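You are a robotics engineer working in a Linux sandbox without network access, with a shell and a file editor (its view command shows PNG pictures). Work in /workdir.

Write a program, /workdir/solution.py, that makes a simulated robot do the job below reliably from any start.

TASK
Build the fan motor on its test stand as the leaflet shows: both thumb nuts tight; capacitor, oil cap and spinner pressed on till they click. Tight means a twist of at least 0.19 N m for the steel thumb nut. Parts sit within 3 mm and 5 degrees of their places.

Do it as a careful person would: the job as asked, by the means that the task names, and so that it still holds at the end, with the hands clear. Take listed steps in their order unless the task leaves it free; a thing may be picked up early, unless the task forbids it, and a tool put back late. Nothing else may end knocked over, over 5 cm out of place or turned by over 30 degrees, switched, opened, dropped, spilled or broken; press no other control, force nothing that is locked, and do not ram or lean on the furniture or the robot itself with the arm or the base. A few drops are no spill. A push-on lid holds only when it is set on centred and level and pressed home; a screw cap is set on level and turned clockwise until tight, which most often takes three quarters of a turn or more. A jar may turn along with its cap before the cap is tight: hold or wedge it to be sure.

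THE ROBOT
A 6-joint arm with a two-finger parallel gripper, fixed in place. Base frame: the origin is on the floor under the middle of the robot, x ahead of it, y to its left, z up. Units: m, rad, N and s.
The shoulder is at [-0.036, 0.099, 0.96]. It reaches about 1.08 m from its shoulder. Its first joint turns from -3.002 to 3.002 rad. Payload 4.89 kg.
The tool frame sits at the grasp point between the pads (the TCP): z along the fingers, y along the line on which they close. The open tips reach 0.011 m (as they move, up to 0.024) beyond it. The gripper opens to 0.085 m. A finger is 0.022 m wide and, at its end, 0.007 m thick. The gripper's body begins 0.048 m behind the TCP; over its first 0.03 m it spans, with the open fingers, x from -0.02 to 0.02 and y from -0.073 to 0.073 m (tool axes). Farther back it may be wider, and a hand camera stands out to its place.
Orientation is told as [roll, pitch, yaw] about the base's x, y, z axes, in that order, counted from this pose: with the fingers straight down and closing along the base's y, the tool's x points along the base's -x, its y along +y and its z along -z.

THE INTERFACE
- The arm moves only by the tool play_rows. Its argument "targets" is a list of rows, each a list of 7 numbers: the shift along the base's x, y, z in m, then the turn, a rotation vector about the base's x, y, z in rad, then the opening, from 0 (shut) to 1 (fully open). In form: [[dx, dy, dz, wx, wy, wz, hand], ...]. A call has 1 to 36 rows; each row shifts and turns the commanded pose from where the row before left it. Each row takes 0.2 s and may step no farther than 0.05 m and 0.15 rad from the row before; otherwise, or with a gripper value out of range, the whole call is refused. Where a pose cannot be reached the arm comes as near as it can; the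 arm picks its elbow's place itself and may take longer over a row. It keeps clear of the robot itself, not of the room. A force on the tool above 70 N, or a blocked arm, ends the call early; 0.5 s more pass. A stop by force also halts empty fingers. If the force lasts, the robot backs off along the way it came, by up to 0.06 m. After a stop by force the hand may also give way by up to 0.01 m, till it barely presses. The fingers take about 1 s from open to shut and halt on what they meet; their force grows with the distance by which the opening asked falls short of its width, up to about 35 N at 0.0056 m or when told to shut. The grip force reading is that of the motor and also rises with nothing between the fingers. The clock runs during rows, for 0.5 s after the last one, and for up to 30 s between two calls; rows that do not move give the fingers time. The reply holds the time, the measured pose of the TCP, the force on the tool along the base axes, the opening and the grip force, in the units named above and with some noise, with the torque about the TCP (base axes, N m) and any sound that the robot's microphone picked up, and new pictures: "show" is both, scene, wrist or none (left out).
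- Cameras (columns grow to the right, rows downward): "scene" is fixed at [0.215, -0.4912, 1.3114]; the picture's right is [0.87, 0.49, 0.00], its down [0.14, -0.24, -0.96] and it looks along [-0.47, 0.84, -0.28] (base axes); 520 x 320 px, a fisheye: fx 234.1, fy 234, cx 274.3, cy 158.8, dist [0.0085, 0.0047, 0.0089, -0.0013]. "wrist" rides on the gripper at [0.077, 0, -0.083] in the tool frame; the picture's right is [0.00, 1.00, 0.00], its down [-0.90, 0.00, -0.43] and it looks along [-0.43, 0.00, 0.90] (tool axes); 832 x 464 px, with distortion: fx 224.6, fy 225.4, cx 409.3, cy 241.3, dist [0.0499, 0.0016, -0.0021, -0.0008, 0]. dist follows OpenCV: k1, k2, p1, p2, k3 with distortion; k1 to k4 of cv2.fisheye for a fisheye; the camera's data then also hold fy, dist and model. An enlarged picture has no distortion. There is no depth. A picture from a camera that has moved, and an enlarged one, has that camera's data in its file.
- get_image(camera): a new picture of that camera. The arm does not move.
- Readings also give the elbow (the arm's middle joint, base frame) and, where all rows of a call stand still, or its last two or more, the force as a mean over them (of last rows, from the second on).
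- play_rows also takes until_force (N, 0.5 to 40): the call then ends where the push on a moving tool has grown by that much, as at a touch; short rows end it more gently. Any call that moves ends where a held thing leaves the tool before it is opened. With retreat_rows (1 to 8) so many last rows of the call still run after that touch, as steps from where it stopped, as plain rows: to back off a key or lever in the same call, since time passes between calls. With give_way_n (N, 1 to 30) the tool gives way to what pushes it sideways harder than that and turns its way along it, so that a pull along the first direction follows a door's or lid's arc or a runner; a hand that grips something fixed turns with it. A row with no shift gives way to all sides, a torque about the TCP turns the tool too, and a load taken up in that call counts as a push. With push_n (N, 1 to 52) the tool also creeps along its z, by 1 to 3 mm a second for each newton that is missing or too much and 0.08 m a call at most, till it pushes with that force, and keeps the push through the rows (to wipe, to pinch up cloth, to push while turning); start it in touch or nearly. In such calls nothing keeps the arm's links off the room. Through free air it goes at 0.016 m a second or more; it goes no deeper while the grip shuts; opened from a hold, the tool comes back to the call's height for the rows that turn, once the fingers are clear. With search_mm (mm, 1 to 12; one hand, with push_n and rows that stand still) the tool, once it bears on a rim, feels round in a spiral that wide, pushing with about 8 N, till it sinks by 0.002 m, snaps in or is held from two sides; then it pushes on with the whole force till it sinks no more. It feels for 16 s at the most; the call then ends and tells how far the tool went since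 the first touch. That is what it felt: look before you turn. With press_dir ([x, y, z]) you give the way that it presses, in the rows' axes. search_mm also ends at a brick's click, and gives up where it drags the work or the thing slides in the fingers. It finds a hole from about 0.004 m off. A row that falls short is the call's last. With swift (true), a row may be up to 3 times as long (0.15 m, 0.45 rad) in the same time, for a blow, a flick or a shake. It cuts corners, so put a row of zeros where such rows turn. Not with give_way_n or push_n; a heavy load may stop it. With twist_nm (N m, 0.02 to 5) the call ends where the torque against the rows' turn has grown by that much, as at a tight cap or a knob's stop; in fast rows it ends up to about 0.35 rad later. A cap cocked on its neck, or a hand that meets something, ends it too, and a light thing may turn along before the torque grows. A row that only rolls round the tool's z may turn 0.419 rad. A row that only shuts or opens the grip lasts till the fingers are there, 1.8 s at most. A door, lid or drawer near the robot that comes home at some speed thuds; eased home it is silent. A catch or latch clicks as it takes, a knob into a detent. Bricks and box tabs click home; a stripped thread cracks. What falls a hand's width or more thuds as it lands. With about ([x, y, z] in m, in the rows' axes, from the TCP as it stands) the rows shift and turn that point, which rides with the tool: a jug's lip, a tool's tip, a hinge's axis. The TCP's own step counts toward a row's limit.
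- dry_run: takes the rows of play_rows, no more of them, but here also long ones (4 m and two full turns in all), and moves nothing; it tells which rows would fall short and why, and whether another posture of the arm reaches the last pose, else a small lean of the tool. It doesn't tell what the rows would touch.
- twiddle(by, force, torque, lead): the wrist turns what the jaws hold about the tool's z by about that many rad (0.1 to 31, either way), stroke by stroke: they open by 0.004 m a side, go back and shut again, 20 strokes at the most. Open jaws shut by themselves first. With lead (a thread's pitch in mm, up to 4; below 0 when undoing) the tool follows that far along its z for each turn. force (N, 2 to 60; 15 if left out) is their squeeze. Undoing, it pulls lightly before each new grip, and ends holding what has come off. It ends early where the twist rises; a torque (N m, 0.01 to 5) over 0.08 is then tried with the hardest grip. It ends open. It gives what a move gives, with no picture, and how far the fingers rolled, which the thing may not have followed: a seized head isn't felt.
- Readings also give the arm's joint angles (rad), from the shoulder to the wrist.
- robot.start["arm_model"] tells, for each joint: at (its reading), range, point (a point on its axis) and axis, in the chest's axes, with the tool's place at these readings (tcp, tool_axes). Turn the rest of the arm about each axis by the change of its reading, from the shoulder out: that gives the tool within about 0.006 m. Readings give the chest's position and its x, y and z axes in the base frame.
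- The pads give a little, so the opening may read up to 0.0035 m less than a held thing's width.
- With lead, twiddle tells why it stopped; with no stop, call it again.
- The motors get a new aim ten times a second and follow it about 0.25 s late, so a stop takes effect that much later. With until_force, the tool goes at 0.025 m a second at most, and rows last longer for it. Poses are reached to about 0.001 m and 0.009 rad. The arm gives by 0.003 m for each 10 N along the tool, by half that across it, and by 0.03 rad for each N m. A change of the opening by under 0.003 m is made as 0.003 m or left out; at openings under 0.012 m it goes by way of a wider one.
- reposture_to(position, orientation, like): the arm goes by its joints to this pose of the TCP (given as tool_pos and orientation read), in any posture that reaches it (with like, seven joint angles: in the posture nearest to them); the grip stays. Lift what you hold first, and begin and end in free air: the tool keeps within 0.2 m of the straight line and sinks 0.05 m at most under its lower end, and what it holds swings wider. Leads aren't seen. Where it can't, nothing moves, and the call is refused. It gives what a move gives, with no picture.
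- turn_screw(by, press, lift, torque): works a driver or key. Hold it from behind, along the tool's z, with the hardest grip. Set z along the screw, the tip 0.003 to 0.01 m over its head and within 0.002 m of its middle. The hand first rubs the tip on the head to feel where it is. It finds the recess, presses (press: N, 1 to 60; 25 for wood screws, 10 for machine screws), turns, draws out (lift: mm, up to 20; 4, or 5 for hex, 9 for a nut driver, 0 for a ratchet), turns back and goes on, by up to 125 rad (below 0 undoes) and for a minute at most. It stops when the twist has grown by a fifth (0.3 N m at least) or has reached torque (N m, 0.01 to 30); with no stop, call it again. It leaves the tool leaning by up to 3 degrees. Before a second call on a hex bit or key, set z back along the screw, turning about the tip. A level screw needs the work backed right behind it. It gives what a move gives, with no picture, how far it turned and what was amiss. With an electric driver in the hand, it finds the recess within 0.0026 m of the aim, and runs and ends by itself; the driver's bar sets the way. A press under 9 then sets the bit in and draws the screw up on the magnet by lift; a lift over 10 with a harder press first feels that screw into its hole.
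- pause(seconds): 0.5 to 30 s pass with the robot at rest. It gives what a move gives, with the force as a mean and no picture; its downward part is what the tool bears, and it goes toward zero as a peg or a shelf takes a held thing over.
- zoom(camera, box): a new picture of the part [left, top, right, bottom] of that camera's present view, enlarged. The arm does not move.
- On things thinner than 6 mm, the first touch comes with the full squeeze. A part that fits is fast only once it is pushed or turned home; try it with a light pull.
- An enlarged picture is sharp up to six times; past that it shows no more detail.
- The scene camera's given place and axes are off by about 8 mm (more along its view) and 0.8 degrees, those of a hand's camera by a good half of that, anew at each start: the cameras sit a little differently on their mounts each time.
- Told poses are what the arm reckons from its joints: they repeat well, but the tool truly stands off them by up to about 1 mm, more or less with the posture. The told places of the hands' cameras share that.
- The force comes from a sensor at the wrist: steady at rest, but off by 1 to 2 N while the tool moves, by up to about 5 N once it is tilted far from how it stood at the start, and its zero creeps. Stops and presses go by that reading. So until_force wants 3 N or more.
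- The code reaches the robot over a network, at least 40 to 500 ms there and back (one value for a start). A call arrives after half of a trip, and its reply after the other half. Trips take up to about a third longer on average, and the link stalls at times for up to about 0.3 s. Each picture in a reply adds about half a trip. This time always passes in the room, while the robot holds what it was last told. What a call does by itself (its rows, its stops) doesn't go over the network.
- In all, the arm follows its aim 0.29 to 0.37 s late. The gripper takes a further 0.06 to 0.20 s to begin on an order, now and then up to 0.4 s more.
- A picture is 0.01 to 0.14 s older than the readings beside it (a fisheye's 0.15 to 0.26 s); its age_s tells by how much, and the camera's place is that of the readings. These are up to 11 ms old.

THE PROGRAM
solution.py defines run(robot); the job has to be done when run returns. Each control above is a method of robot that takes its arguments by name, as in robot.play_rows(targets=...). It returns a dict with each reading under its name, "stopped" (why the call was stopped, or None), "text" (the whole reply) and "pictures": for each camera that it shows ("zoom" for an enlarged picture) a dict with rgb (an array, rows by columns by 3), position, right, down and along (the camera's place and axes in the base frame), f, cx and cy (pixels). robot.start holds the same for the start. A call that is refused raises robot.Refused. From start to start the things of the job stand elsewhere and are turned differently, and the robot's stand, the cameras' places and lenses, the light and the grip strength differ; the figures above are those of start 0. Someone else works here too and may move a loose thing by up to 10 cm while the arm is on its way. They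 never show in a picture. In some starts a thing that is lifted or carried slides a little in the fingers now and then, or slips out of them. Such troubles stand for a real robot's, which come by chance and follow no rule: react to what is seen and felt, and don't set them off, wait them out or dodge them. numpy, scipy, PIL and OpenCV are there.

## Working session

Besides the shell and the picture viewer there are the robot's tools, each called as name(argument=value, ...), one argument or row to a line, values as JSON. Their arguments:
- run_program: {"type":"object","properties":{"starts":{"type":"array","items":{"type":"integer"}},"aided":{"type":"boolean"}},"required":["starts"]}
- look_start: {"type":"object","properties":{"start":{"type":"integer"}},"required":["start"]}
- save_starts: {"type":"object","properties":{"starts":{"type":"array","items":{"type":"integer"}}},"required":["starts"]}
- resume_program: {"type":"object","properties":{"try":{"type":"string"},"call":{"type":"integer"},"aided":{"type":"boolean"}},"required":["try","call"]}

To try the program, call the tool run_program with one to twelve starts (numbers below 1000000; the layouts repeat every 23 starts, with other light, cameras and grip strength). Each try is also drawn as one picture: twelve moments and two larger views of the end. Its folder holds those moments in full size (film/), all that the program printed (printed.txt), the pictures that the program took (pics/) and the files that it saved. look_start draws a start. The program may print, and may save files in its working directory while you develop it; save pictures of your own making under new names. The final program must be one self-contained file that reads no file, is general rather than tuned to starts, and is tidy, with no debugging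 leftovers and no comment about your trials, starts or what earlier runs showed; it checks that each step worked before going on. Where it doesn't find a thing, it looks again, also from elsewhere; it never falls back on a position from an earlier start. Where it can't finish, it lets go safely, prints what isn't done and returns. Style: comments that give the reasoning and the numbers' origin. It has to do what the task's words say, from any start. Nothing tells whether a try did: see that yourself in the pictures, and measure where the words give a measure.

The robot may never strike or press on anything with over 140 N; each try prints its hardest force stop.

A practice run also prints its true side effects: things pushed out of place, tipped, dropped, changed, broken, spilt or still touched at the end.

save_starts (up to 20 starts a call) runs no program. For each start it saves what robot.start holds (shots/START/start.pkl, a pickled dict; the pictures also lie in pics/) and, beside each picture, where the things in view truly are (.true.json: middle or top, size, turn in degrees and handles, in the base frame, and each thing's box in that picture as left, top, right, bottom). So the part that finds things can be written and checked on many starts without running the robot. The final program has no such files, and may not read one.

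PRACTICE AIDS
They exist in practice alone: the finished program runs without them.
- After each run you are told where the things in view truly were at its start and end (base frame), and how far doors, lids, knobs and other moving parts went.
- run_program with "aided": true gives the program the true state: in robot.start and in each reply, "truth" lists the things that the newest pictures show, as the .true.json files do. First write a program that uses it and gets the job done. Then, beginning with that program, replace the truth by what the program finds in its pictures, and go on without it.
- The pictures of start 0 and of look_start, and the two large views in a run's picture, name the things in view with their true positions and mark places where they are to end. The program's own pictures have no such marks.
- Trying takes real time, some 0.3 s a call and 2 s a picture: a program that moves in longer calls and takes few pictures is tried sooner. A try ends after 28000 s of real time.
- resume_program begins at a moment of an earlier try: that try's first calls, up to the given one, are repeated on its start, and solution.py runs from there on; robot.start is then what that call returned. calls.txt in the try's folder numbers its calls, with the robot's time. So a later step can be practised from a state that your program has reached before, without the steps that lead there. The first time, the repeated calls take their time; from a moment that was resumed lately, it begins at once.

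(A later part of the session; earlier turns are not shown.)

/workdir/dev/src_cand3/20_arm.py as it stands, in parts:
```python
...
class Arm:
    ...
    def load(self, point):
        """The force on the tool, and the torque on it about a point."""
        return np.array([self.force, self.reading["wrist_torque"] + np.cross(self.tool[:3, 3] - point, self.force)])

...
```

```bash
cd /workdir; ls runs/048_start1066; tail -75 runs/048_start1066/calls.txt | cut -c1-200 | paste - - - ; ls runs/048_start1066/pics | sort -n | tail -40 | tr '\n' ' '; cat src/80_workplace.py
```

```text
calls.txt
film
film.png
pics
printed.txt
solution.py
1041 1997.5 s play_rows	1042 1999.2 s play_rows	1043 2000.7 s play_rows
1044 2000.8 s zoom	1045 2003.2 s play_rows	1046 2004.7 s play_rows
1047 2004.8 s zoom	1048 2007.2 s play_rows	1049 2009.4 s play_rows
1050 2013.5 s play_rows	1051 2013.6 s zoom	1052 2013.7 s zoom
1053 2018.2 s play_rows	1054 2020.3 s play_rows	1055 2020.4 s zoom
1056 2022.2 s play_rows	1057 2025.6 s play_rows	1058 2026.9 s play_rows
1059 2028.4 s play_rows	1060 2030.7 s play_rows	1061 2032.6 s play_rows
1062 2035.5 s play_rows	1063 2035.6 s zoom	1064 2038.0 s play_rows
1065 2039.1 s play_rows	1066 2039.2 s zoom	1067 2041.1 s play_rows
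1068 2042.6 s play_rows	1069 2042.7 s zoom	1070 2043.9 s play_rows
1071 2047.0 s play_rows	1072 2047.1 s zoom	1073 2050.3 s play_rows
1074 2052.0 s play_rows	1075 2052.1 s zoom	1076 2054.3 s play_rows
1077 2058.0 s play_rows	1078 2058.1 s zoom	1079 2062.4 s play_rows
1080 2064.5 s play_rows	1081 2064.8 s zoom	1082 2065.9 s play_rows
1083 2068.9 s play_rows	1084 2069.0 s zoom	1085 2071.8 s play_rows
1086 2073.3 s play_rows	1087 2073.3 s zoom	1088 2076.4 s play_rows
1089 2076.5 s zoom	1090 2080.1 s play_rows	1091 2081.8 s play_rows
1092 2081.9 s zoom	1093 2084.1 s play_rows	1094 2087.8 s play_rows
1095 2087.9 s zoom	1096 2092.2 s play_rows	1097 2094.3 s play_rows
1098 2094.4 s zoom	1099 2096.7 s play_rows	1100 2097.8 s play_rows
1101 2097.9 s zoom	1102 2099.7 s play_rows	1103 2101.2 s play_rows
1104 2101.3 s zoom	1105 2102.5 s play_rows	1106 2105.4 s play_rows
1107 2105.5 s zoom	1108 2109.1 s play_rows	1109 2110.8 s play_rows
1110 2110.9 s zoom	1111 2113.1 s play_rows	1112 2116.8 s play_rows
1113 2116.8 s zoom	1114 2121.9 s play_rows	1115 2123.1 s play_rows
1116_zoom.json 1116_zoom.png 1119_zoom.json 1119_zoom.png 1128_zoom.json 1128_zoom.png 1131_zoom.json 1131_zoom.png 1134_zoom.json 1134_zoom.png 1137_zoom.json 1137_zoom.png 1140_zoom.json 1140_zoom.png 1143_zoom.json 1143_zoom.png 1146_zoom.json 1146_zoom.png 1149_zoom.json 1149_zoom.png 1152_zoom.json 1152_zoom.png 1154_zoom.json 1154_zoom.png 1157_zoom.json 1157_zoom.png 1160_zoom.json 1160_zoom.png 1163_zoom.json 1163_zoom.png 1166_zoom.json 1166_zoom.png 1169_zoom.json 1169_zoom.png 1172_zoom.json 1172_zoom.png 1175_zoom.json 1175_zoom.png 1178_zoom.json 1178_zoom.png # -------------------------------------------------------------- the workplace

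def aimed(axes, point, distance, pitch, side=0.0):
    """The tool pose with these axes whose camera sees a point so far off, and so far from the
    tool's z toward the fingers and sideways."""
    return pose(axes, point - axes @ (distance * unit([-np.tan(pitch), np.tan(side), 1]) + CAMERA[:3, 3]))


class Workplace:
    """What is where on the bench, as the hand camera shows it, and the ways over it."""

    def __init__(self, robot):
        self.robot, self.arm = robot, Arm(robot)
        self.kin = self.arm.kin
        self.lens = robot.start["pictures"]["wrist"]
        self.mount_error, self.biases = np.eye(4), []
        # A first guess for a bench of the usual height; the calibration measures it.
        self.bench = self.kin.base[2] - 0.2
        self.things = []
        self.cast = self.ground = self.stand = self.mapped = None

    def others(self, thing):
        return [other for other in self.things if other is not thing]

    def loose(self, kind=None):
        return [t for t in self.things if not (t.fitted or t.kind.fixed) and kind in (None, t.kind)]

    def terrain(self, without=None):
        state = [thing.pose.tobytes() for thing in self.others(without)]
        if self.mapped is None or self.mapped[0] != state:
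            self.mapped = state, Terrain(self.kin, self.ground, self.others(without))
        return self.mapped[1]

    def route(self, goal, load=(), without=None):
        """Three legs to a pose: up, across and down, as low as hand and load can go. A part that
        slips from the fingers then has no long fall."""
        def column(T, top):
            rises = np.linspace(0, top - T[2, 3], int((top - T[2, 3]) / 0.025) + 2)
            return self.kin.drawn_in(pose(p=np.outer(rises, UP)) @ T, min(0.006, self.kin.solve(T)[1]))

        terrain, here = self.terrain(without), self.arm.tool
        lots = [(np.vstack([ANY_HAND.lots[2][0], ANY_HAND.fingers.cover(10 * MM), *load]), 2)]
        for top in max(here[2, 3], goal[2, 3]) + np.arange(0, 0.3, 0.015):
            up, down = column(here, top), column(goal, top)[::-1]
            across = np.vstack([up[-1:], self.kin.between(up[-1], down[0], 0.015, 0.06)])
            if (terrain.room(shift(z=-0.006) @ across, lots) == 4).all():
                break
        return [leg[1:] if np.ptp(leg, axis=0).max() > 0.1 * MM else [] for leg in (up, [up[-1], down[0]], down)]

    def travel(self, goal, opening=FULL_OPENING):
        """Takes the empty hand to a pose in free air. The fingers move once they are clear."""
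        arm = self.arm
        for _ in range(3):
            up, across, down = self.route(goal)
            if arm.follow(*up):
                if opening != arm.opening:
                    arm.grip(opening)
                if arm.follow(*across) and arm.follow(*down):
                    return
        raise Mishap("the arm stopped on its way: " + arm.reading["stopped"])

    def snap(self, point, radius):
        """An enlarged picture of a ball."""
        lens, size = self.lens, np.array(self.lens["rgb"].shape[1::-1])
        due = self.arm.tool @ CAMERA
        q = at(inv(due), point)
        flat = q[:2] / q[2]
        middle = flat * (1 + lens["dist"][0] * flat @ flat) * lens["f"] + (lens["cx"], lens["cy"])
        half = size * np.clip(lens["f"] * radius / q[2] / size[1], 1 / 12, 0.48)
        middle = np.clip(middle, half, size - half)
        reply = self.robot.zoom(camera="wrist", box=[float(v) for v in (*(middle - half), *(middle + half))])
        picture, gap = reply["pictures"]["zoom"], round(self.arm.width / MM)
        # The camera's told pose is the steadier one, but it stands off the tool's by about 1 mm
        # and 2 mrad in the base frame. The mean over all pictures takes that out.
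        told = told_pose(picture)
        self.biases.append([(told - due)[:3, 3], rotvec((told @ inv(due))[:3, :3])])
        offset, skew = np.mean(self.biases, 0)
        told = pose(turn(-skew) @ told[:3, :3], told[:3, 3] - offset)
        return View(picture, told, self.mount_error, [(hand_of(gap, gap).fingers, told @ inv(CAMERA))])

    def look(self, point, radius, distance, count=2, target=None):
        """Views of a ball from as different sides as reach, room and clear sight allow."""
        azimuth = self.kin.azimuth(point)
        poses = np.array([aimed(tool_axes(azimuth + yaw * DEG, lean * DEG, azimuth), point, distance + more,
                                pitch * DEG, side * DEG)
                          for yaw in (-70, -35, 0, 35, 70) for lean in (0, 15, 30) for more in (0, 0.07)
                          for pitch in (-4, 11) for side in (-28, 0, 28)])
        sights = (poses @ CAMERA)[:, :3, 3] - point
        cost = self.terrain().rate(shift(z=-0.015) @ poses, ANY_HAND.lots, 0.03)
        cost += 15 * np.linalg.norm(sights, axis=1) + np.linalg.norm(poses[:, :3, 3] - self.arm.tool[:3, 3], axis=1)
        if target is not None:
            # Only what stands well beside the target counts as being in the way.
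            lines = point + unit(sights)[:, None] * np.arange(0.015, 0.2, 0.003)[:, None]
            terrain = self.terrain(target)
            cost += 0.4 * np.minimum((terrain.limits[1][terrain.index(lines)] > lines[..., 2]).sum(1), 8)
        if not np.isfinite(cost).any():
            raise Mishap("the camera cannot be brought to look there")
        spread = 7 * np.minimum(angle(sights[:, None], sights), 45 * DEG)
        chosen = list(np.unravel_index((cost[:, None] + cost - spread).argmin(), spread.shape))
        while len(chosen) < count:
            chosen.append((cost - 2 * spread[chosen].min(0)).argmin())
        views = []
        while chosen:
            chosen.sort(key=lambda k: -np.linalg.norm(poses[k] - self.arm.tool))
            self.travel(poses[chosen.pop()])
            views.append(self.snap(point, radius))
        return views

    def spot(self, radius, azimuth):
        return self.kin.base * [1, 1, 0] + radius * heading(azimuth) + self.bench * UP

    def overlook(self, T, point, radius):
        """A view from a pose that is higher than anything on the bench."""
        if self.ground:
            self.travel(self.kin.drawn_in(T))
        else:
            self.arm.follow(self.kin.drawn_in(T))
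        return self.snap(point, radius)

    def face_stand(self):
        """The azimuth of the stand, from wide views to either side of where the arm starts."""
        first, best = self.kin.azimuth(self.arm.tool[:3, 3]), (0, None)
        for azimuth in first + np.array([0, -35, 35, -70, 70]) * DEG:
            T = pose(tool_axes(azimuth, 10 * DEG), self.spot(0.56, azimuth) + 0.39 * UP)
            view = self.overlook(T, at(T @ CAMERA, UP), 0.92)
            best = max(best, spot_stand(view, self.bench, self.kin.base), key=lambda found: found[0])
            if best[0] > 0.45:
                break
        if best[0] < 0.2:
            raise Mishap("the test stand is nowhere to be seen")
        return self.kin.azimuth(best[1])

    def sweep(self, azimuth, span=35 * DEG, outward=0.0):
        """Views along three arcs, which cover all of the bench that the arm reaches."""
        views = []
        for radius, lean, pitch, distance, count, way in (
                (0.6, 0, 3, 0.37, 5, 1), (0.745, 4, 7, 0.38, 6, -1), (0.89, 17, 10, 0.41, 7, 1)):
            for a in azimuth + way * np.linspace(-span, span, count):
                point = self.spot(radius + outward, a)
                T = aimed(tool_axes(a, lean * DEG), point, distance, pitch * DEG)
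                views.append(self.overlook(T, point, 0.42 * distance))
        return views

    def calibration_views(self, point, azimuth):
        """Views of one place with the hand turned and leant every way."""
        poses = [aimed(tool_axes(azimuth + yaw * DEG, lean * DEG, azimuth + toward * DEG),
                       point, 0.33 if lean > 0 else 0.31, 5 * DEG) for yaw, lean, toward in (
            (100, 0, 0), (55, 35, 55), (0, -15, 0), (0, 35, 0), (-55, 35, -55), (-100, 0, 0))]
        return [self.overlook(T, point, 0.135) for T in poses]

    def survey(self):
        """Calibrates the camera and finds stand, boards and kit; if need be, anew from other places."""
        for aside in np.array([0, 6, -6]) * DEG:
            with suppress(Mishap):
                azimuth = self.face_stand() + aside
                views = self.sweep(azimuth) + self.calibration_views(self.spot(0.71, azimuth), azimuth)
                cast = rough_cast([view.rgb for view in views])
                mount_error, bench = calibrate(views, [Paint(v.rgb, cast)["bench"] for v in views], self.bench)
                self.stand = Search(views, bench, cast).slab(STAND)
                if self.stand:
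                    break
        else:
            raise Trouble("the test stand was not found")
        self.mount_error, self.bench, self.cast = mount_error, bench, cast_by_stand(views, self.stand.pose)
        search = Search(views, self.bench, self.cast, [self.stand])
        search.complete([(board, 1) for board in BOARDS])
        search.complete(KIT)
        self.things, self.ground = search.known, Ground(self.kin, search, self.stand.centre)

    def take_stock(self):
        """Looks closer at doubtful parts, and for missing ones: the hand must keep clear of them
        long before their turn. What is not found now is sought again then."""
        for thing in self.loose():
            if thing.support < thing.kind.clear and not self.confirm(thing):
                self.things.remove(thing)
            elif thing.doubtful:
                self.challenge(thing, max(thing.support, 0.8 * thing.kind.clear))
        for kind, count in KIT:
            for _ in range(count - len(self.loose(kind))):
                with suppress(Trouble, Mishap):
                    self.seek(kind)

    def quest(self, views, kind, thing=None, stray=0.17):
        return Quest(views, self.cast, self.terrain(thing), self.others(thing), kind, stray)

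    def seek(self, kind, near=None):
        """Looks for a part that is not where it was: round about, then over all the bench.
        A doubtful find counts only if there is no better."""
        azimuth, finds = self.kin.azimuth(self.stand.centre), []
        for views_of, stray in ((lambda: self.look(near * [1, 1, 0] + self.bench * UP, 0.17, 0.34, 4), 0.3),
                                (lambda: self.sweep(azimuth), 0.25),
                                (lambda: self.sweep(azimuth, 48 * DEG, -0.04), 0.5))[near is None:]:
            for thing in self.quest(views_of(), kind, stray=stray).candidates():
                self.things.append(thing)
                if self.confirm(thing):
                    if not thing.doubtful:
                        return thing
                    finds.append(thing)
                self.things.remove(thing)
        if not finds:
            raise Trouble(f"no {kind.name} was found")
        self.things.append(max(finds, key=lambda thing: thing.support))
        return self.things[-1]

    def challenge(self, thing, support):
        """Looks elsewhere for the part that a doubtful thing is taken for. A find with more than
        some support takes its place. Returns the one that stays."""
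        with suppress(Trouble, Mishap):
            rival = self.seek(thing.kind, thing.centre)
            thing, loser = (rival, thing) if rival.support > support else (thing, rival)
            self.things.remove(loser)
        return thing

    def confirm(self, thing):
        """Measures a loose part from close by; tells whether it is seen there."""
        kind, shape = thing.kind, thing.kind.shape
        try:
            views = self.look(at(thing.pose, shape.middle), shape.radius + 0.022, 0.19 + shape.radius / 2,
                              3 if kind.vague > 5 * DEG else 2, thing)
        except Mishap:
            return False
        search = self.quest(views, kind, thing)
        found = search.recognise(kind, thing.centre, [], [thing.pose])
        if found is None or found.support < kind.clear:
            found = search.recognise(kind, thing.centre, np.vstack(kind.tilts), [thing.pose])
        if found:
            thing.pose, thing.support = found.pose, found.support
        return found is not None

    def track(self, thing):
        """A loose part as it lies now, wherever it has got to."""
        if thing in self.things and self.confirm(thing):
            return self.challenge(thing, 0.8 * thing.support) if thing.missed and thing.doubtful else thing
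        self.things = self.others(thing)
        return self.seek(thing.kind, thing.centre)

    def fit_stand(self, views):
        T, support = fit_edges(STAND.shape, self.stand.pose, views, 3 * MM, FLAT,
                               screens(self.stand.centre, 0.1, self.others(self.stand)))
        # The fan's blades are no screens, yet they hide some two fifths of the stand's edges.
        under_fan = any(t.kind is FAN and np.linalg.norm((t.centre - T[:3, 3])[:2]) < 0.05 for t in self.things)
        return T, support / (0.6 if under_fan else 1)

    def move_stand(self, T):
        """The stand is not fixed to the bench; all that is fitted goes with it."""
        for thing in self.things:
            if thing.fitted:
                thing.pose = T @ inv(self.stand.pose) @ thing.pose
        self.stand.pose = T

    def inspect(self, height=0.0):
        """Views of the motor about a height; they tell anew where the stand is, and the end of the shaft."""
        for _ in range(3):
            views = self.look(at(self.stand.pose, np.clip(height, 0.06, 0.095) * UP), 0.1, 0.25)
            T, support = self.fit_stand(views)
            if support > 0.7 * STAND.clear:
                break
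            found = Search(self.look(self.stand.centre, 0.21, 0.42, 4), self.bench, self.cast).slab(STAND)
            self.move_stand((found or self.stand).pose)
        else:
            raise Trouble("the test stand cannot be made out")
        self.move_stand(T)
        for rotor in (t for t in self.things if t.fitted and t.kind is ROTOR):
            rotor.pose = self.fit_rotor(views, rotor).pose
        return views

    def fit_rotor(self, views, rotor):
        """Until the upper bearing is in, the rotor leans in the lower one by up to 4 degrees."""
        pivot = at(self.stand.pose @ ROTOR_STEP.place, 0.01 * UP)
        hiding, fits = screens(pivot, 0.1, self.others(rotor)), []
        for lean in (0 * UP, *(2.4 * DEG * heading(np.arange(6) * np.pi / 3))):
            T = pose(turn(lean), pivot) @ shift(z=-0.01)
            play = play_of(ROTOR.shape, T, pivot, np.diag([0.4, 0.4, 2]) * MM, 3 * DEG * np.eye(3)[:2])
            fits.append(Thing(ROTOR, *fit_edges(ROTOR.shape, T, views, 3 * MM, play, hiding)))
        return max(fits, key=lambda fit: fit.support)
```

View /workdir/runs/048_start1066/film.png

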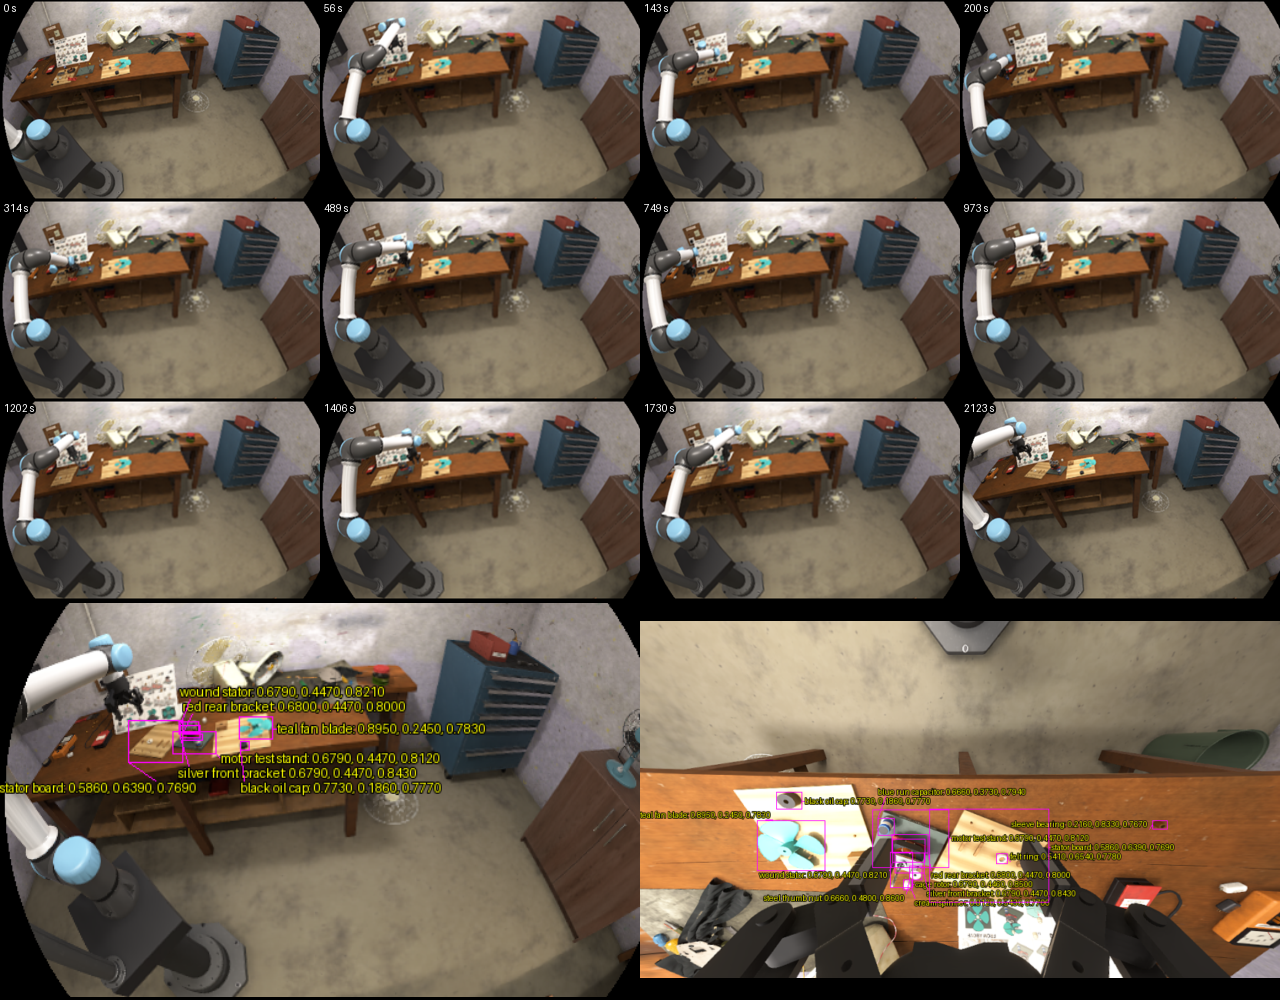

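```bash
cd /workdir && export OMP_NUM_THREADS=1 && sed -n 945,1042p runs/048_start1066/calls.txt | awk '{printf "%s %s %s | ", $1,$2,substr($4,1,1)} NR%8==0{print ""}'; echo; cat dev/t78.py; python3 - <<'E'
import glob,json,numpy as np
fs=sorted(glob.glob('/workdir/runs/048_start1066/pics/*_zoom.json'),key=lambda f:int(f.split('/')[-1].split('_')[0]))
print(json.load(open(fs[-1])).keys())
for f in fs:
    n=int(f.split('/')[-1].split('_')[0])
    if 1000<n<1125:
        j=json.load(open(f)); print(n,np.round(j['position'],3),np.round(j['along'],2),np.round(j['right'],2),j.get('time'))
E
python3 dev/t78.py 048_start1066 1020 1120; cat dev/wrap.py | head -80; cat dev/mkresume.py
```

```text
945 1822.4 z | 946 1824.8 p | 947 1826.1 p | 948 1826.1 z | 949 1831.8 p | 950 1833.9 p | 951 1835.2 p | 952 1835.3 z | 
953 1837.7 p | 954 1839.2 p | 955 1839.3 z | 956 1841.7 p | 957 1846.1 p | 958 1847.2 p | 959 1847.3 z | 960 1849.1 p | 
961 1852.6 p | 962 1853.9 p | 963 1855.4 p | 964 1857.2 p | 965 1860.1 p | 966 1861.0 p | 967 1861.8 p | 968 1864.0 p | 
969 1866.3 p | 970 1867.0 p | 971 1868.8 p | 972 1870.0 p | 973 1871.0 p | 974 1872.0 p | 975 1873.3 p | 976 1874.1 p | 
977 1879.3 p | 978 1882.8 p | 979 1888.7 p | 980 1890.2 p | 981 1890.3 z | 982 1892.3 p | 983 1893.8 p | 984 1893.9 z | 
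985 1896.7 p | 986 1897.8 p | 987 1897.8 z | 988 1900.6 p | 989 1902.3 p | 990 1902.4 z | 991 1908.0 p | 992 1909.3 p | 
993 1909.4 z | 994 1910.6 p | 995 1912.7 p | 996 1912.8 z | 997 1917.8 p | 998 1921.1 p | 999 1922.5 p | 1000 1922.5 z | 
1001 1925.1 p | 1002 1926.8 p | 1003 1926.9 z | 1004 1929.3 p | 1005 1935.1 p | 1006 1936.2 p | 1007 1936.3 z | 1008 1938.1 p | 
1009 1941.3 p | 1010 1942.6 p | 1011 1944.1 p | 1012 1945.7 p | 1013 1947.8 p | 1014 1950.9 p | 1015 1951.0 z | 1016 1952.1 p | 
1017 1954.5 p | 1018 1954.5 z | 1019 1959.9 p | 1020 1961.8 p | 1021 1963.3 p | 1022 1963.4 z | 1023 1965.8 p | 1024 1967.5 p | 
1025 1967.6 z | 1026 1970.0 p | 1027 1973.7 p | 1028 1974.8 p | 1029 1974.9 z | 1030 1976.7 p | 1031 1980.2 p | 1032 1981.5 p | 
1033 1983.0 p | 1034 1984.7 p | 1035 1986.8 p | 1036 1989.5 p | 1037 1989.6 z | 1038 1990.7 p | 1039 1993.1 p | 1040 1993.2 z | 
1041 1997.5 p | 1042 1999.2 p | 
import glob,cv2,numpy as np,sys
d,a,b=sys.argv[1],int(sys.argv[2]),int(sys.argv[3]); W=int(sys.argv[4]) if len(sys.argv)>4 else 156
fs=sorted(glob.glob(f'/workdir/runs/{d}/pics/*_zoom.png'),key=lambda f:int(f.split('/')[-1].split('_')[0]))
fs=[f for f in fs if a<=int(f.split('/')[-1].split('_')[0])<=b]; t=[]; n=1872//W
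for f in fs:
    im=cv2.imread(f); h,w=im.shape[:2]; im=cv2.resize(im[:,w//2-int(h*.6):w//2+int(h*.6)],(W,W*5//6),interpolation=cv2.INTER_AREA)
    im=np.uint8(255*(im/255.)**.7); cv2.putText(im,f.split('/')[-1].split('_')[0],(2,12),0,.45,(0,255,255),1); t.append(im)
t+=[0*t[0]]*(-len(t)%n); print(len(fs))
cv2.imwrite('/tmp/m.png',np.vstack([np.hstack(t[i:i+n]) for i in range(0,len(t),n)]))
dict_keys(['position', 'right', 'down', 'along', 'f', 'cx', 'cy', 'age_s'])
1008 [0.121 0.817 0.938] [ 0.12  0.64 -0.76] [-0.98  0.19  0.  ] None
1011 [0.257 0.744 0.939] [ 0.31  0.3  -0.9 ] [-0.7   0.71  0.  ] None
1015 [0.214 0.748 0.901] [-0.01  0.44 -0.9 ] [-0.98  0.17  0.1 ] None
1018 [0.211 0.749 0.873] [-0.    0.44 -0.9 ] [-0.98  0.17  0.09] None
1022 [0.158 0.832 0.905] [ 0.64  0.01 -0.77] [ 0.01 -1.   -0.  ] None
1044 [0.204 0.769 1.096] [ 0.12  0.64 -0.76] [-0.98  0.19 -0.  ] None
1047 [0.037 0.732 1.034] [ 0.12  0.64 -0.76] [-0.98  0.18 -0.  ] None
1050 [0.328 0.659 1.032] [ 0.35  0.52 -0.78] [-0.7   0.69  0.15] None
1053 [0.162 0.543 0.934] [ 0.5  0.5 -0.7] [-0.19  0.86  0.47] None
1056 [0.299 0.714 0.913] [ 0.38  0.5  -0.78] [-0.66  0.74  0.15] None
1059 [0.17  0.793 0.925] [ 0.16  0.63 -0.76] [-0.97  0.24 -0.  ] None
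1064 [0.336 0.792 0.898] [-0.34  0.3  -0.89] [-0.65 -0.76 -0.  ] None
1067 [0.336 0.791 0.87 ] [-0.34  0.3  -0.89] [-0.65 -0.76 -0.  ] None
1071 [0.141 0.846 0.888] [ 0.42 -0.08 -0.9 ] [ 0.19  0.98 -0.  ] None
1079 [0.256 0.745 0.94 ] [ 0.31  0.3  -0.9 ] [-0.7   0.71 -0.  ] None
1082 [0.122 0.818 0.939] [ 0.11  0.64 -0.76] [-0.98  0.18  0.01] None
1086 [0.208 0.71  0.844] [ 0.11  0.87 -0.49] [-0.98  0.17  0.09] None
1089 [0.206 0.71  0.816] [ 0.1   0.86 -0.49] [-0.98  0.17  0.1 ] None
1093 [0.207 0.833 0.918] [-0.08 -0.01 -1.  ] [-0.02  1.   -0.01] None
1101 [0.256 0.745 0.944] [ 0.31  0.3  -0.9 ] [-0.7   0.72 -0.  ] None
1104 [0.121 0.818 0.942] [ 0.12  0.64 -0.76] [-0.98  0.18 -0.  ] None
1108 [0.19  0.762 0.902] [ 0.18  0.4  -0.9 ] [-0.91  0.4   0.  ] None
1111 [0.192 0.763 0.875] [ 0.17  0.39 -0.9 ] [-0.92  0.4  -0.  ] None
1115 [0.537 0.57  1.038] [ 0.42 -0.1  -0.9 ] [0.23 0.97 0.  ] None
1116 [0.537 0.57  1.038] [ 0.42 -0.1  -0.9 ] [0.23 0.97 0.  ] None
1119 [0.198 0.759 0.891] [ 0.11  0.41 -0.91] [-0.97  0.26 -0.  ] None
22


# ---- dev tracing
import pickle as _pk, time as _tm, traceback as _tb, os as _os, resource as _rs
np.set_printoptions(precision=2, suppress=True, linewidth=220)
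_LOG=[]; _T=open('trace.txt','w'); _B=[]; _N0=[0]; _TRUTH=[None]
_NAMES={'test stand':'test stand','capacitor':'capacitor','rubber mount':'mount','red bracket':'red rear','bearing':'sleeve bearing','felt ring':'felt ring','stator':'wound stator','rotor':'cage rotor','spacer':'spacer','silver bracket':'silver front','thumb nut':'thumb nut','oil cap':'oil cap','fan blade':'fan blade','spinner':'spinner'}
def _say(*a): print(*a,file=_T,flush=True)
def _n(): return len(_LOG)+_N0[0]
class _Rec:
    def __init__(s,r): s._r=r; s.start=r.start; s.Refused=r.Refused
    def __getattr__(s,name):
        def call(**kw):
            r=getattr(s._r,name)(**kw); c=dict(r)
            if c.get('pictures'): c['pictures']={k:{a:b for a,b in p.items() if a!='rgb'} for k,p in c['pictures'].items()}
            _LOG.append((name,kw,c)); o={k[:5]:round(v,2) for k,v in kw.items() if k not in('targets','box','camera','press_dir')}
            if name=='zoom': _TRUTH[0]=r.get('truth')
            else:
                ex=[l[:60] for l in r['text'].split('\n') if l.startswith(('heard','the tool went'))]
                if o.get('until') in (3.5,12,30,40) or 'push_' in o or 'twist' in o or r['stopped'] or ex:
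                    b=_B[0]; b.arm.reading,keep=r,b.arm.reading; P=b.arm.tool; b.arm.reading=keep
                    if b.work.stand: P=inv(b.work.stand.pose)@P@(b.carrier.held if b.carrier.held is not None else shift(z=.0244))
                    _say('    #%d t%.0f'%(_n(),r['clock']),*['%s=%g'%kv for kv in o.items()],P[:3,3]/MM,'F',np.array(r['force']),'Tz%.2f w%.1f'%(r['wrist_torque'][2],r['width']/MM),*ex,(r['stopped'] or '')[:70])
            return r
        return call
def _pz(T,S=None):
    if S is not None: T=inv(S)@T
    return '%s tilt%.1f yaw%.1f'%(T[:3,3]/MM,angle(T[:3,2],UP)/DEG,np.arctan2(T[1,0],T[0,0])/DEG)
def _tr(kind,T):
    c=[t for t in _TRUTH[0] or [] if _NAMES[kind.name] in t['name']]
    if not c: return ''
    m=at(T,kind.shape.middle); t=min(c,key=lambda t:np.linalg.norm(t['centre']-m))
    return '| true d%s tilt %s (est %.0f)'%(np.round((t['centre']-m)/MM,1),t.get('tilt'),angle(T[:3,2],UP)/DEG)
def _hook(cls,name,after):
    f=getattr(cls,name)
    def g(s,*a,**k):
        t=_tm.process_time(); pre=getattr(s,'held',None); pre=None if pre is None else pre.copy(); n=len(_FE)
        try: r=f(s,*a,**k)
        except Exception as e: _say('  #%d %s raised %r'%(_n(),name,e)); raise
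        _say('  #%d %s %s cpu%.0f'%(_n(),name,after(s,a,r,pre,_FE[n:]),_tm.process_time()-t)); return r
    setattr(cls,name,g)
_FE=[]; _fe=fit_edges; _ST=[]; _st=stillness
def fit_edges(*a,**k):
    r=_fe(*a,**k); _FE.append(r[1]); return r
def stillness(*a):
    r=_st(*a); _ST.append(r); return r
_hook(Workplace,'survey',lambda s,a,r,p,f:'bench %.4f cast %s\n'%(s.bench,s.cast)+'\n'.join('     %s s%.2f %s'%(t.kind.name,t.support,_pz(t.pose)) for t in s.things))
_hook(Workplace,'confirm',lambda s,a,r,p,f:'%s %s s%.2f %s %s'%(a[0].kind.name,r,a[0].support,_pz(a[0].pose),_tr(a[0].kind,a[0].pose)))
_hook(Workplace,'seek',lambda s,a,r,p,f:a[0].name)
_hook(Workplace,'challenge',lambda s,a,r,p,f:'%s replaced=%s s%.2f'%(r.kind.name,r is not a[0],r.support))
_hook(Workplace,'fit_stand',lambda s,a,r,p,f:'v%d s%.2f %s'%(len(a[0]),r[1],_pz(r[0],s.stand.pose)))
_hook(Workplace,'fit_rotor',lambda s,a,r,p,f:'tip %s s%.2f %s'%(at(inv(s.stand.pose)@r.pose,.12*UP)/MM,r.support,_tr(ROTOR,r.pose)))
_hook(Carrier,'take',lambda s,a,r,p,f:'c%.1f w%.1f/%.1f ff%.0f phi%.0f pick%.0f place%.0f goal %s last look s%.2f'%(a[1].cost,a[1].grip.width/MM,s.arm.width/MM,s.arm.reading['finger_force'],angle(s.held[:3,2],-UP)/DEG,angle(a[1].pick[:3,2],-UP)/DEG,angle(a[1].place[:3,2],-UP)/DEG,_pz(a[1].goal,s.work.stand.pose),f[0]))
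_hook(Carrier,'see_hold',lambda s,a,r,p,f:'%s still%s s%s moved %s %s %s'%(r,'%.2f'%_ST.pop() if _ST else '-','%.2f/%.2f'%(f[0],max(f)) if f else '-',(at(s.held,s.thing.kind.shape.middle)-at(p,s.thing.kind.shape.middle))/MM,rotvec(s.held[:3,:3]@p[:3,:3].T)/DEG,_tr(s.thing.kind,s.part)))
_HOLDS=[]; _sh=Carrier.see_hold
def _sh2(s):
    pre=s.held.copy(); first=s.sight is None; r=_sh(s)
    _HOLDS.append(dict(call=_n(),first=first,pre=pre,post=s.held.copy(),grip=GRIPS.index(s.move.grip),start=s.move.start,ok=r)); _pk.dump(_HOLDS,open('holds.pkl','wb')); return r
Carrier.see_hold=_sh2
_hook(Carrier,'set_down',lambda s,a,r,p,f:_pz(s.thing.pose))
_hook(Builder,'seat',lambda s,a,r,p,f:'%s %s s%.2f %s %s'%(a[0].kind.name,None if r is None else '%.1f'%(r/MM),a[0].support,_pz(a[0].pose,s.work.stand.pose),_tr(a[0].kind,a[0].pose)))
_hook(Builder,'stroke',lambda s,a,r,p,f:'%d deg, lean %.0f'%(7.5*len(r)-7.5,angle(r[0][:3,2],-UP)/DEG))
_hook(Builder,'insert',lambda s,a,r,p,f:'')
_LD=[]; _ld=Arm.load
def _ld2(s,p): r=_ld(s,p); _LD.append(r); return r
Arm.load=_ld2
def _tw():
    t=' '.join('%d'%round(100*(a-b)[1,2]) for a,b in zip(_LD[::2],_LD[1::2])); _LD.clear(); return t
_hook(Builder,'screw',lambda s,a,r,p,f:'%s twists %s'%(r,_tw()))
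_hook(Builder,'press',lambda s,a,r,p,f:'')
_hook(Builder,'fit',lambda s,a,r,p,f:'DONE %s t%.0f mem%d'%(a[0].kind.name,s.arm.reading['clock'],_rs.getrusage(0).ru_maxrss/1e3))
_KINDS={k.name:k for k in (STAND,*BOARDS,*(k for k,_ in KIT))}
_fit=Builder.fit
def _f(s,step):
    w=s.work; k=STEPS.index(step); _say('STEP %d %s at call %d'%(k,step.kind.name,_n()))
    if k==0 or not _os.path.exists('ground.pkl'):
        g=w.ground; _pk.dump((g.level,g.grid.__dict__,g.bare,g.top),open('ground.pkl','wb'))
    _pk.dump(dict(call=_n(),step=k,opening=s.arm.opening,things=[(t.kind.name,t.pose,t.support,t.fitted) for t in w.things],
        work={a:getattr(w,a) for a in('biases','mount_error','bench','cast')},lens=dict(w.lens,rgb=w.lens['rgb'].shape)),open('state%d.pkl'%k,'wb'))
    return _fit(s,step)
"""usage: mkresume.py RUN:K:LAST ... -> dev/resume.txt, prints the calls"""
import pickle,sys
with open('/workdir/dev/resume.txt','w') as f:
  for a in sys.argv[1:]:
    d,k,last=a.split(':'); s,l=pickle.load(open(f'/workdir/runs/{d}/log.pkl','rb')); c=pickle.load(open(f'/workdir/runs/{d}/state{k}.pkl','rb'))['call']
    p=[e[2]['tool_pos'] for e in l[:c] if 'tool_pos' in e[2]][-1]; print(d,k,last,*p,file=f); print(d,c)
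```

View /tmp/m.png

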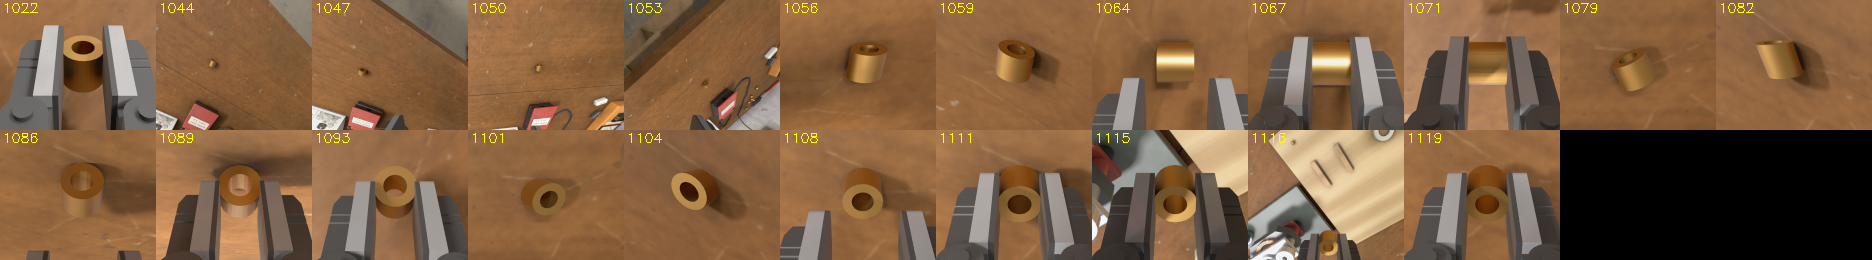

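```bash
cd /workdir && export OMP_NUM_THREADS=1 && cat > solution.py <<'E'
import pickle
def run(robot):
    s = robot.start
    print(s["text"])
    pickle.dump({k: v for k, v in s.items() if k != "pictures"}, open("start.pkl", "wb"))
    robot.get_image(camera="scene")
    robot.get_image(camera="wrist")
E
python3 dev/t78.py 048_start1060 120 330 208; cp /tmp/m.png /tmp/m1060.png; ls runs/048_start1065/pics | grep -c png; python3 dev/t78.py 048_start1065 440 700 156; cp /tmp/m.png /tmp/m1065.png
```

```text
60
253
50
```

resume_program(
  try="048_start1066",
  call=965,
)

```text
start 1066: the program ran to its end; ended at 1862 s after 2 calls; force stops 1, the hardest at 499 N; side effects: pressed on bench with the arm or base; picture: runs/049_start1066/film.png
truly, at the start (base frame, m): motor test stand middle [0.612, 0.553, 0.812], turned -43.0 degrees; rubber mount middle [0.284, 0.708, 0.776], turned 83.0 degrees; rubber mount middle [0.344, 0.677, 0.776], turned -180.0 degrees; red rear bracket middle [0.461, 0.557, 0.78], turned 129.0 degrees; sleeve bearing middle [0.477, 0.786, 0.776], turned 98.0 degrees; felt ring middle [0.343, 0.753, 0.778], turned -45.0 degrees; sleeve bearing middle [0.529, 0.822, 0.768], turned 136.0 degrees; felt ring middle [0.385, 0.711, 0.778], turned -45.0 degrees; wound stator middle [0.515, 0.689, 0.785], turned -43.0 degrees; cage rotor middle [0.73, 0.433, 0.82], turned 43.0 degrees; yellow spacer middle [0.705, 0.626, 0.765], turned 98.0 degrees; silver front bracket middle [0.42, 0.765, 0.782], turned 132.0 degrees; teal fan blade middle [0.87, 0.285, 0.783], turned 48.0 degrees; steel thumb nut middle [0.561, 0.437, 0.769], turned 29.0 degrees; steel thumb nut middle [0.757, 0.328, 0.778], turned 59.0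 degrees; black oil cap middle [0.75, 0.223, 0.777], turned -84.0 degrees
truly, at the end (base frame, m): motor test stand middle [0.612, 0.553, 0.812], turned -43.0 degrees; rubber mount middle [0.586, 0.578, 0.781], turned 55.0 degrees; red rear bracket middle [0.612, 0.554, 0.8], turned 137.0 degrees; felt ring middle [0.385, 0.711, 0.778], turned -45.0 degrees; wound stator middle [0.612, 0.554, 0.821], turned 137.0 degrees; cage rotor middle [0.612, 0.554, 0.85], turned 53.0 degrees; silver front bracket middle [0.611, 0.553, 0.843], turned -43.0 degrees; teal fan blade middle [0.87, 0.285, 0.783], turned 48.0 degrees; steel thumb nut middle [0.638, 0.529, 0.86], turned -122.0 degrees; steel thumb nut middle [0.586, 0.578, 0.86], turned -42.0 degrees; black oil cap middle [0.75, 0.223, 0.777], turned -84.0 degrees; cream spinner middle [0.812, 0.543, 0.77], turned -79.0 degrees; blue run capacitor middle [0.631, 0.48, 0.794], turned 137.0 degrees; test block lid middle [0.369, 1.006, 0.79], turned to -0.0 degrees (shut 0.0, open 100.0); quick-connect test block middle [0.375, 1.011, 0.781], turned -45.0 degrees; stator board middle [0.431, 0.714, 0.769], turned -45.0 degrees
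truly, parts that move: test block lid turns from 0 (shut) to 100 (open) degrees: -0 at the start, -0 to -0 on the way, -0 at the end
clock: 1860.1
tool_pos: [0.2997, 0.8582, 0.8359]
orientation: [-1.241, 1.161, 1.784]
force: [128.2, 172.9, 90.1]
mean force: [5.66, 1.78, -12.53]
wrist_torque: [-1.87, 5.83, -7.73]
width: 0.0196
finger_force: 0.0
joint angles: [1.415, 1.566, 0.0, 0.391, 2.402, 2.995, -1.639]
elbow: [0.119, 0.4211, 0.962]
joints allow a turn about the tool's z of: [2.269, -1.396]
the forearm leant on something, up to 287 N
chest position: [-0.0035, -0.0097, 0.9598]
chest axes: [[1.0, 0.0004, 0.0038], [-0.0005, 0.9999, 0.0108], [-0.0038, -0.0108, 0.9999]]
hardest press of base, trunk or arm so far: 237 N
stops so far: 1, the hardest at 499 N
stopped in row 1: the force on the tool passed its limit at 499 N (the readings are from after the stop); the commanded pose is now the measured one
```

View /tmp/m1060.png

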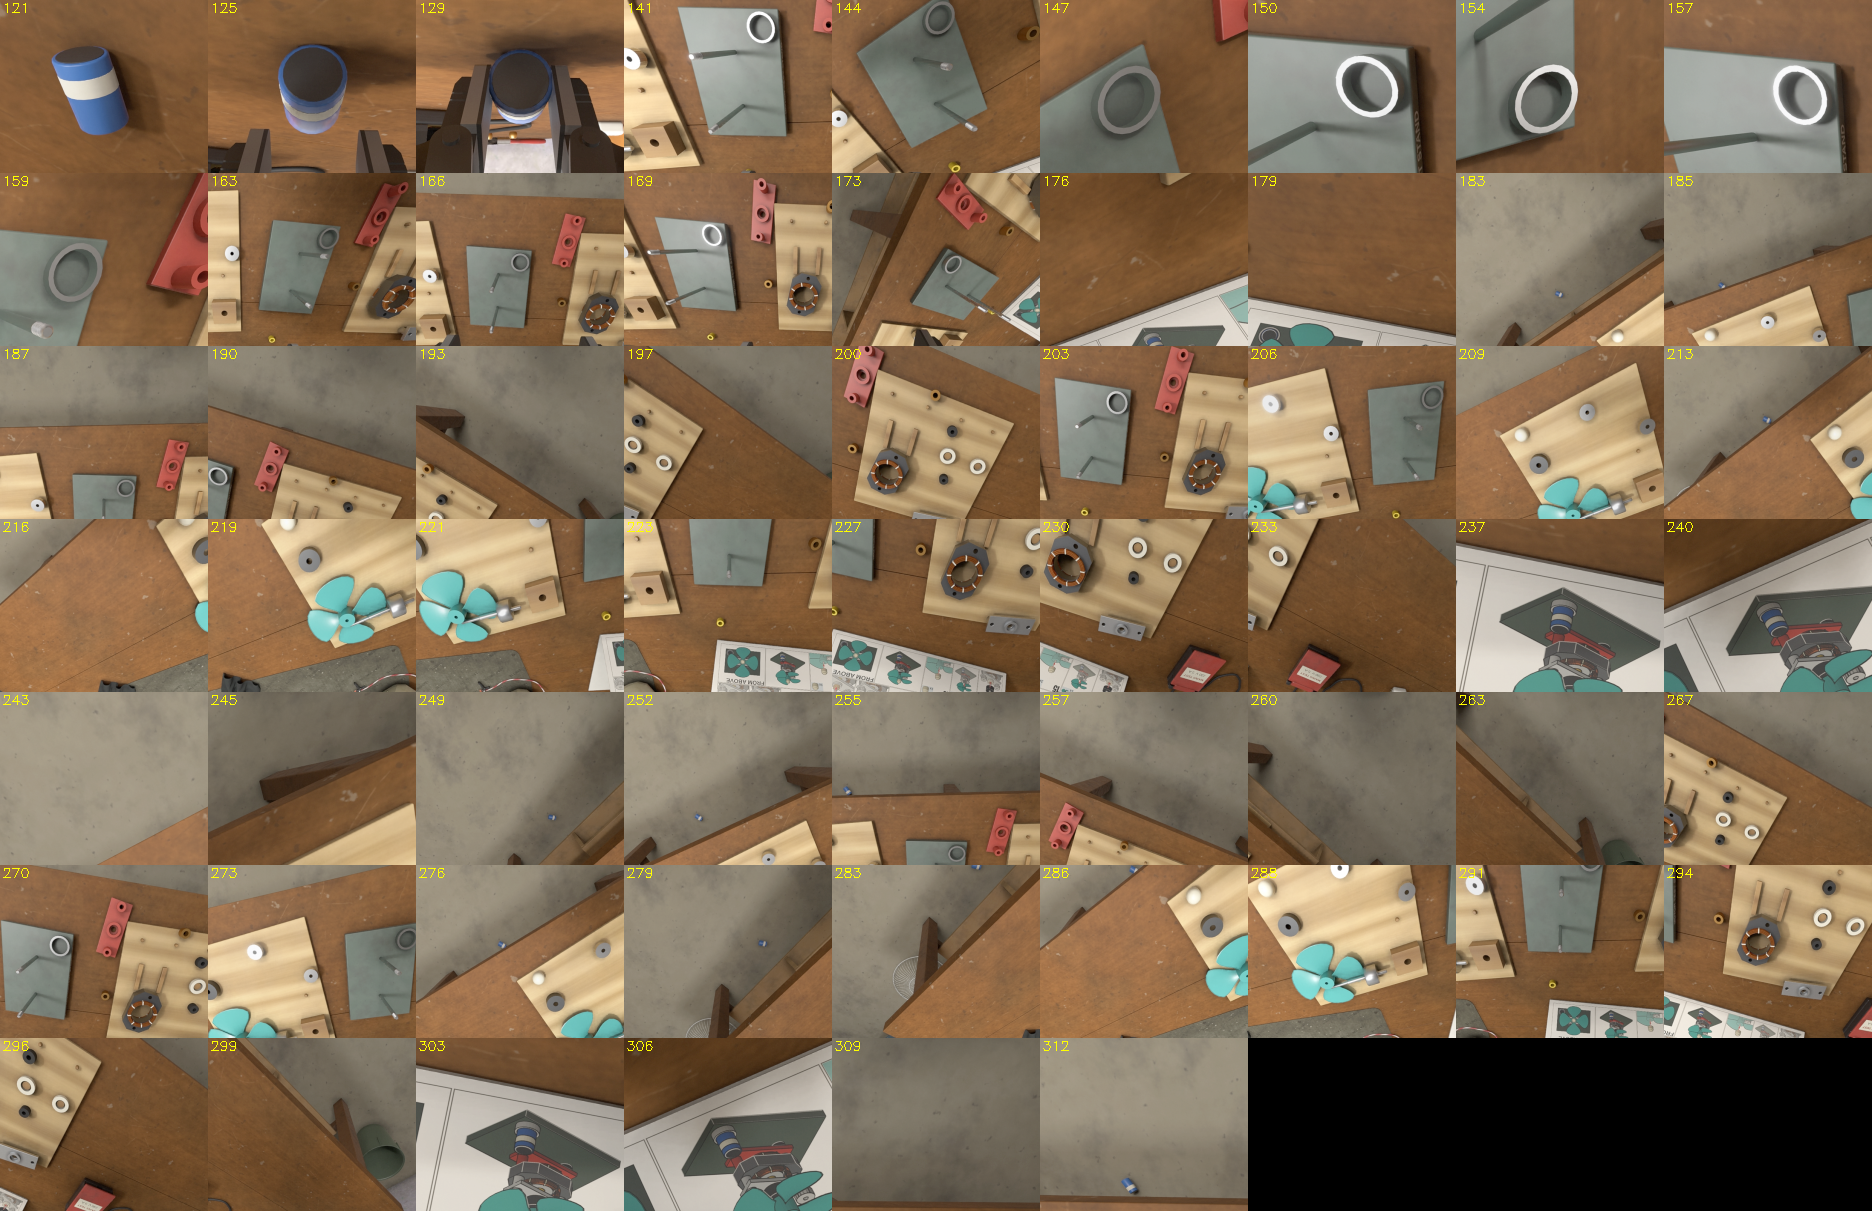

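View /tmp/m1065.png

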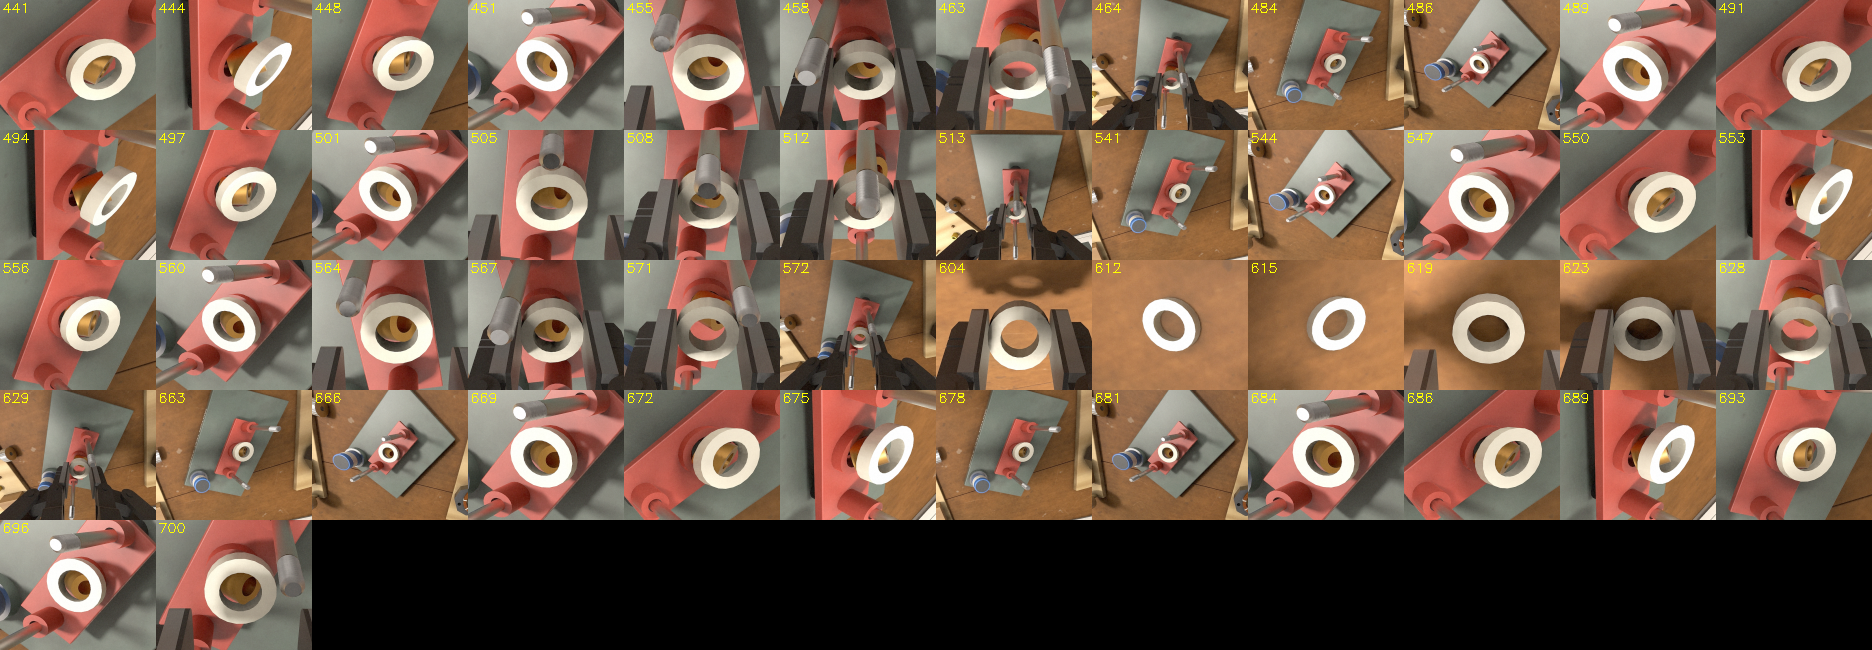

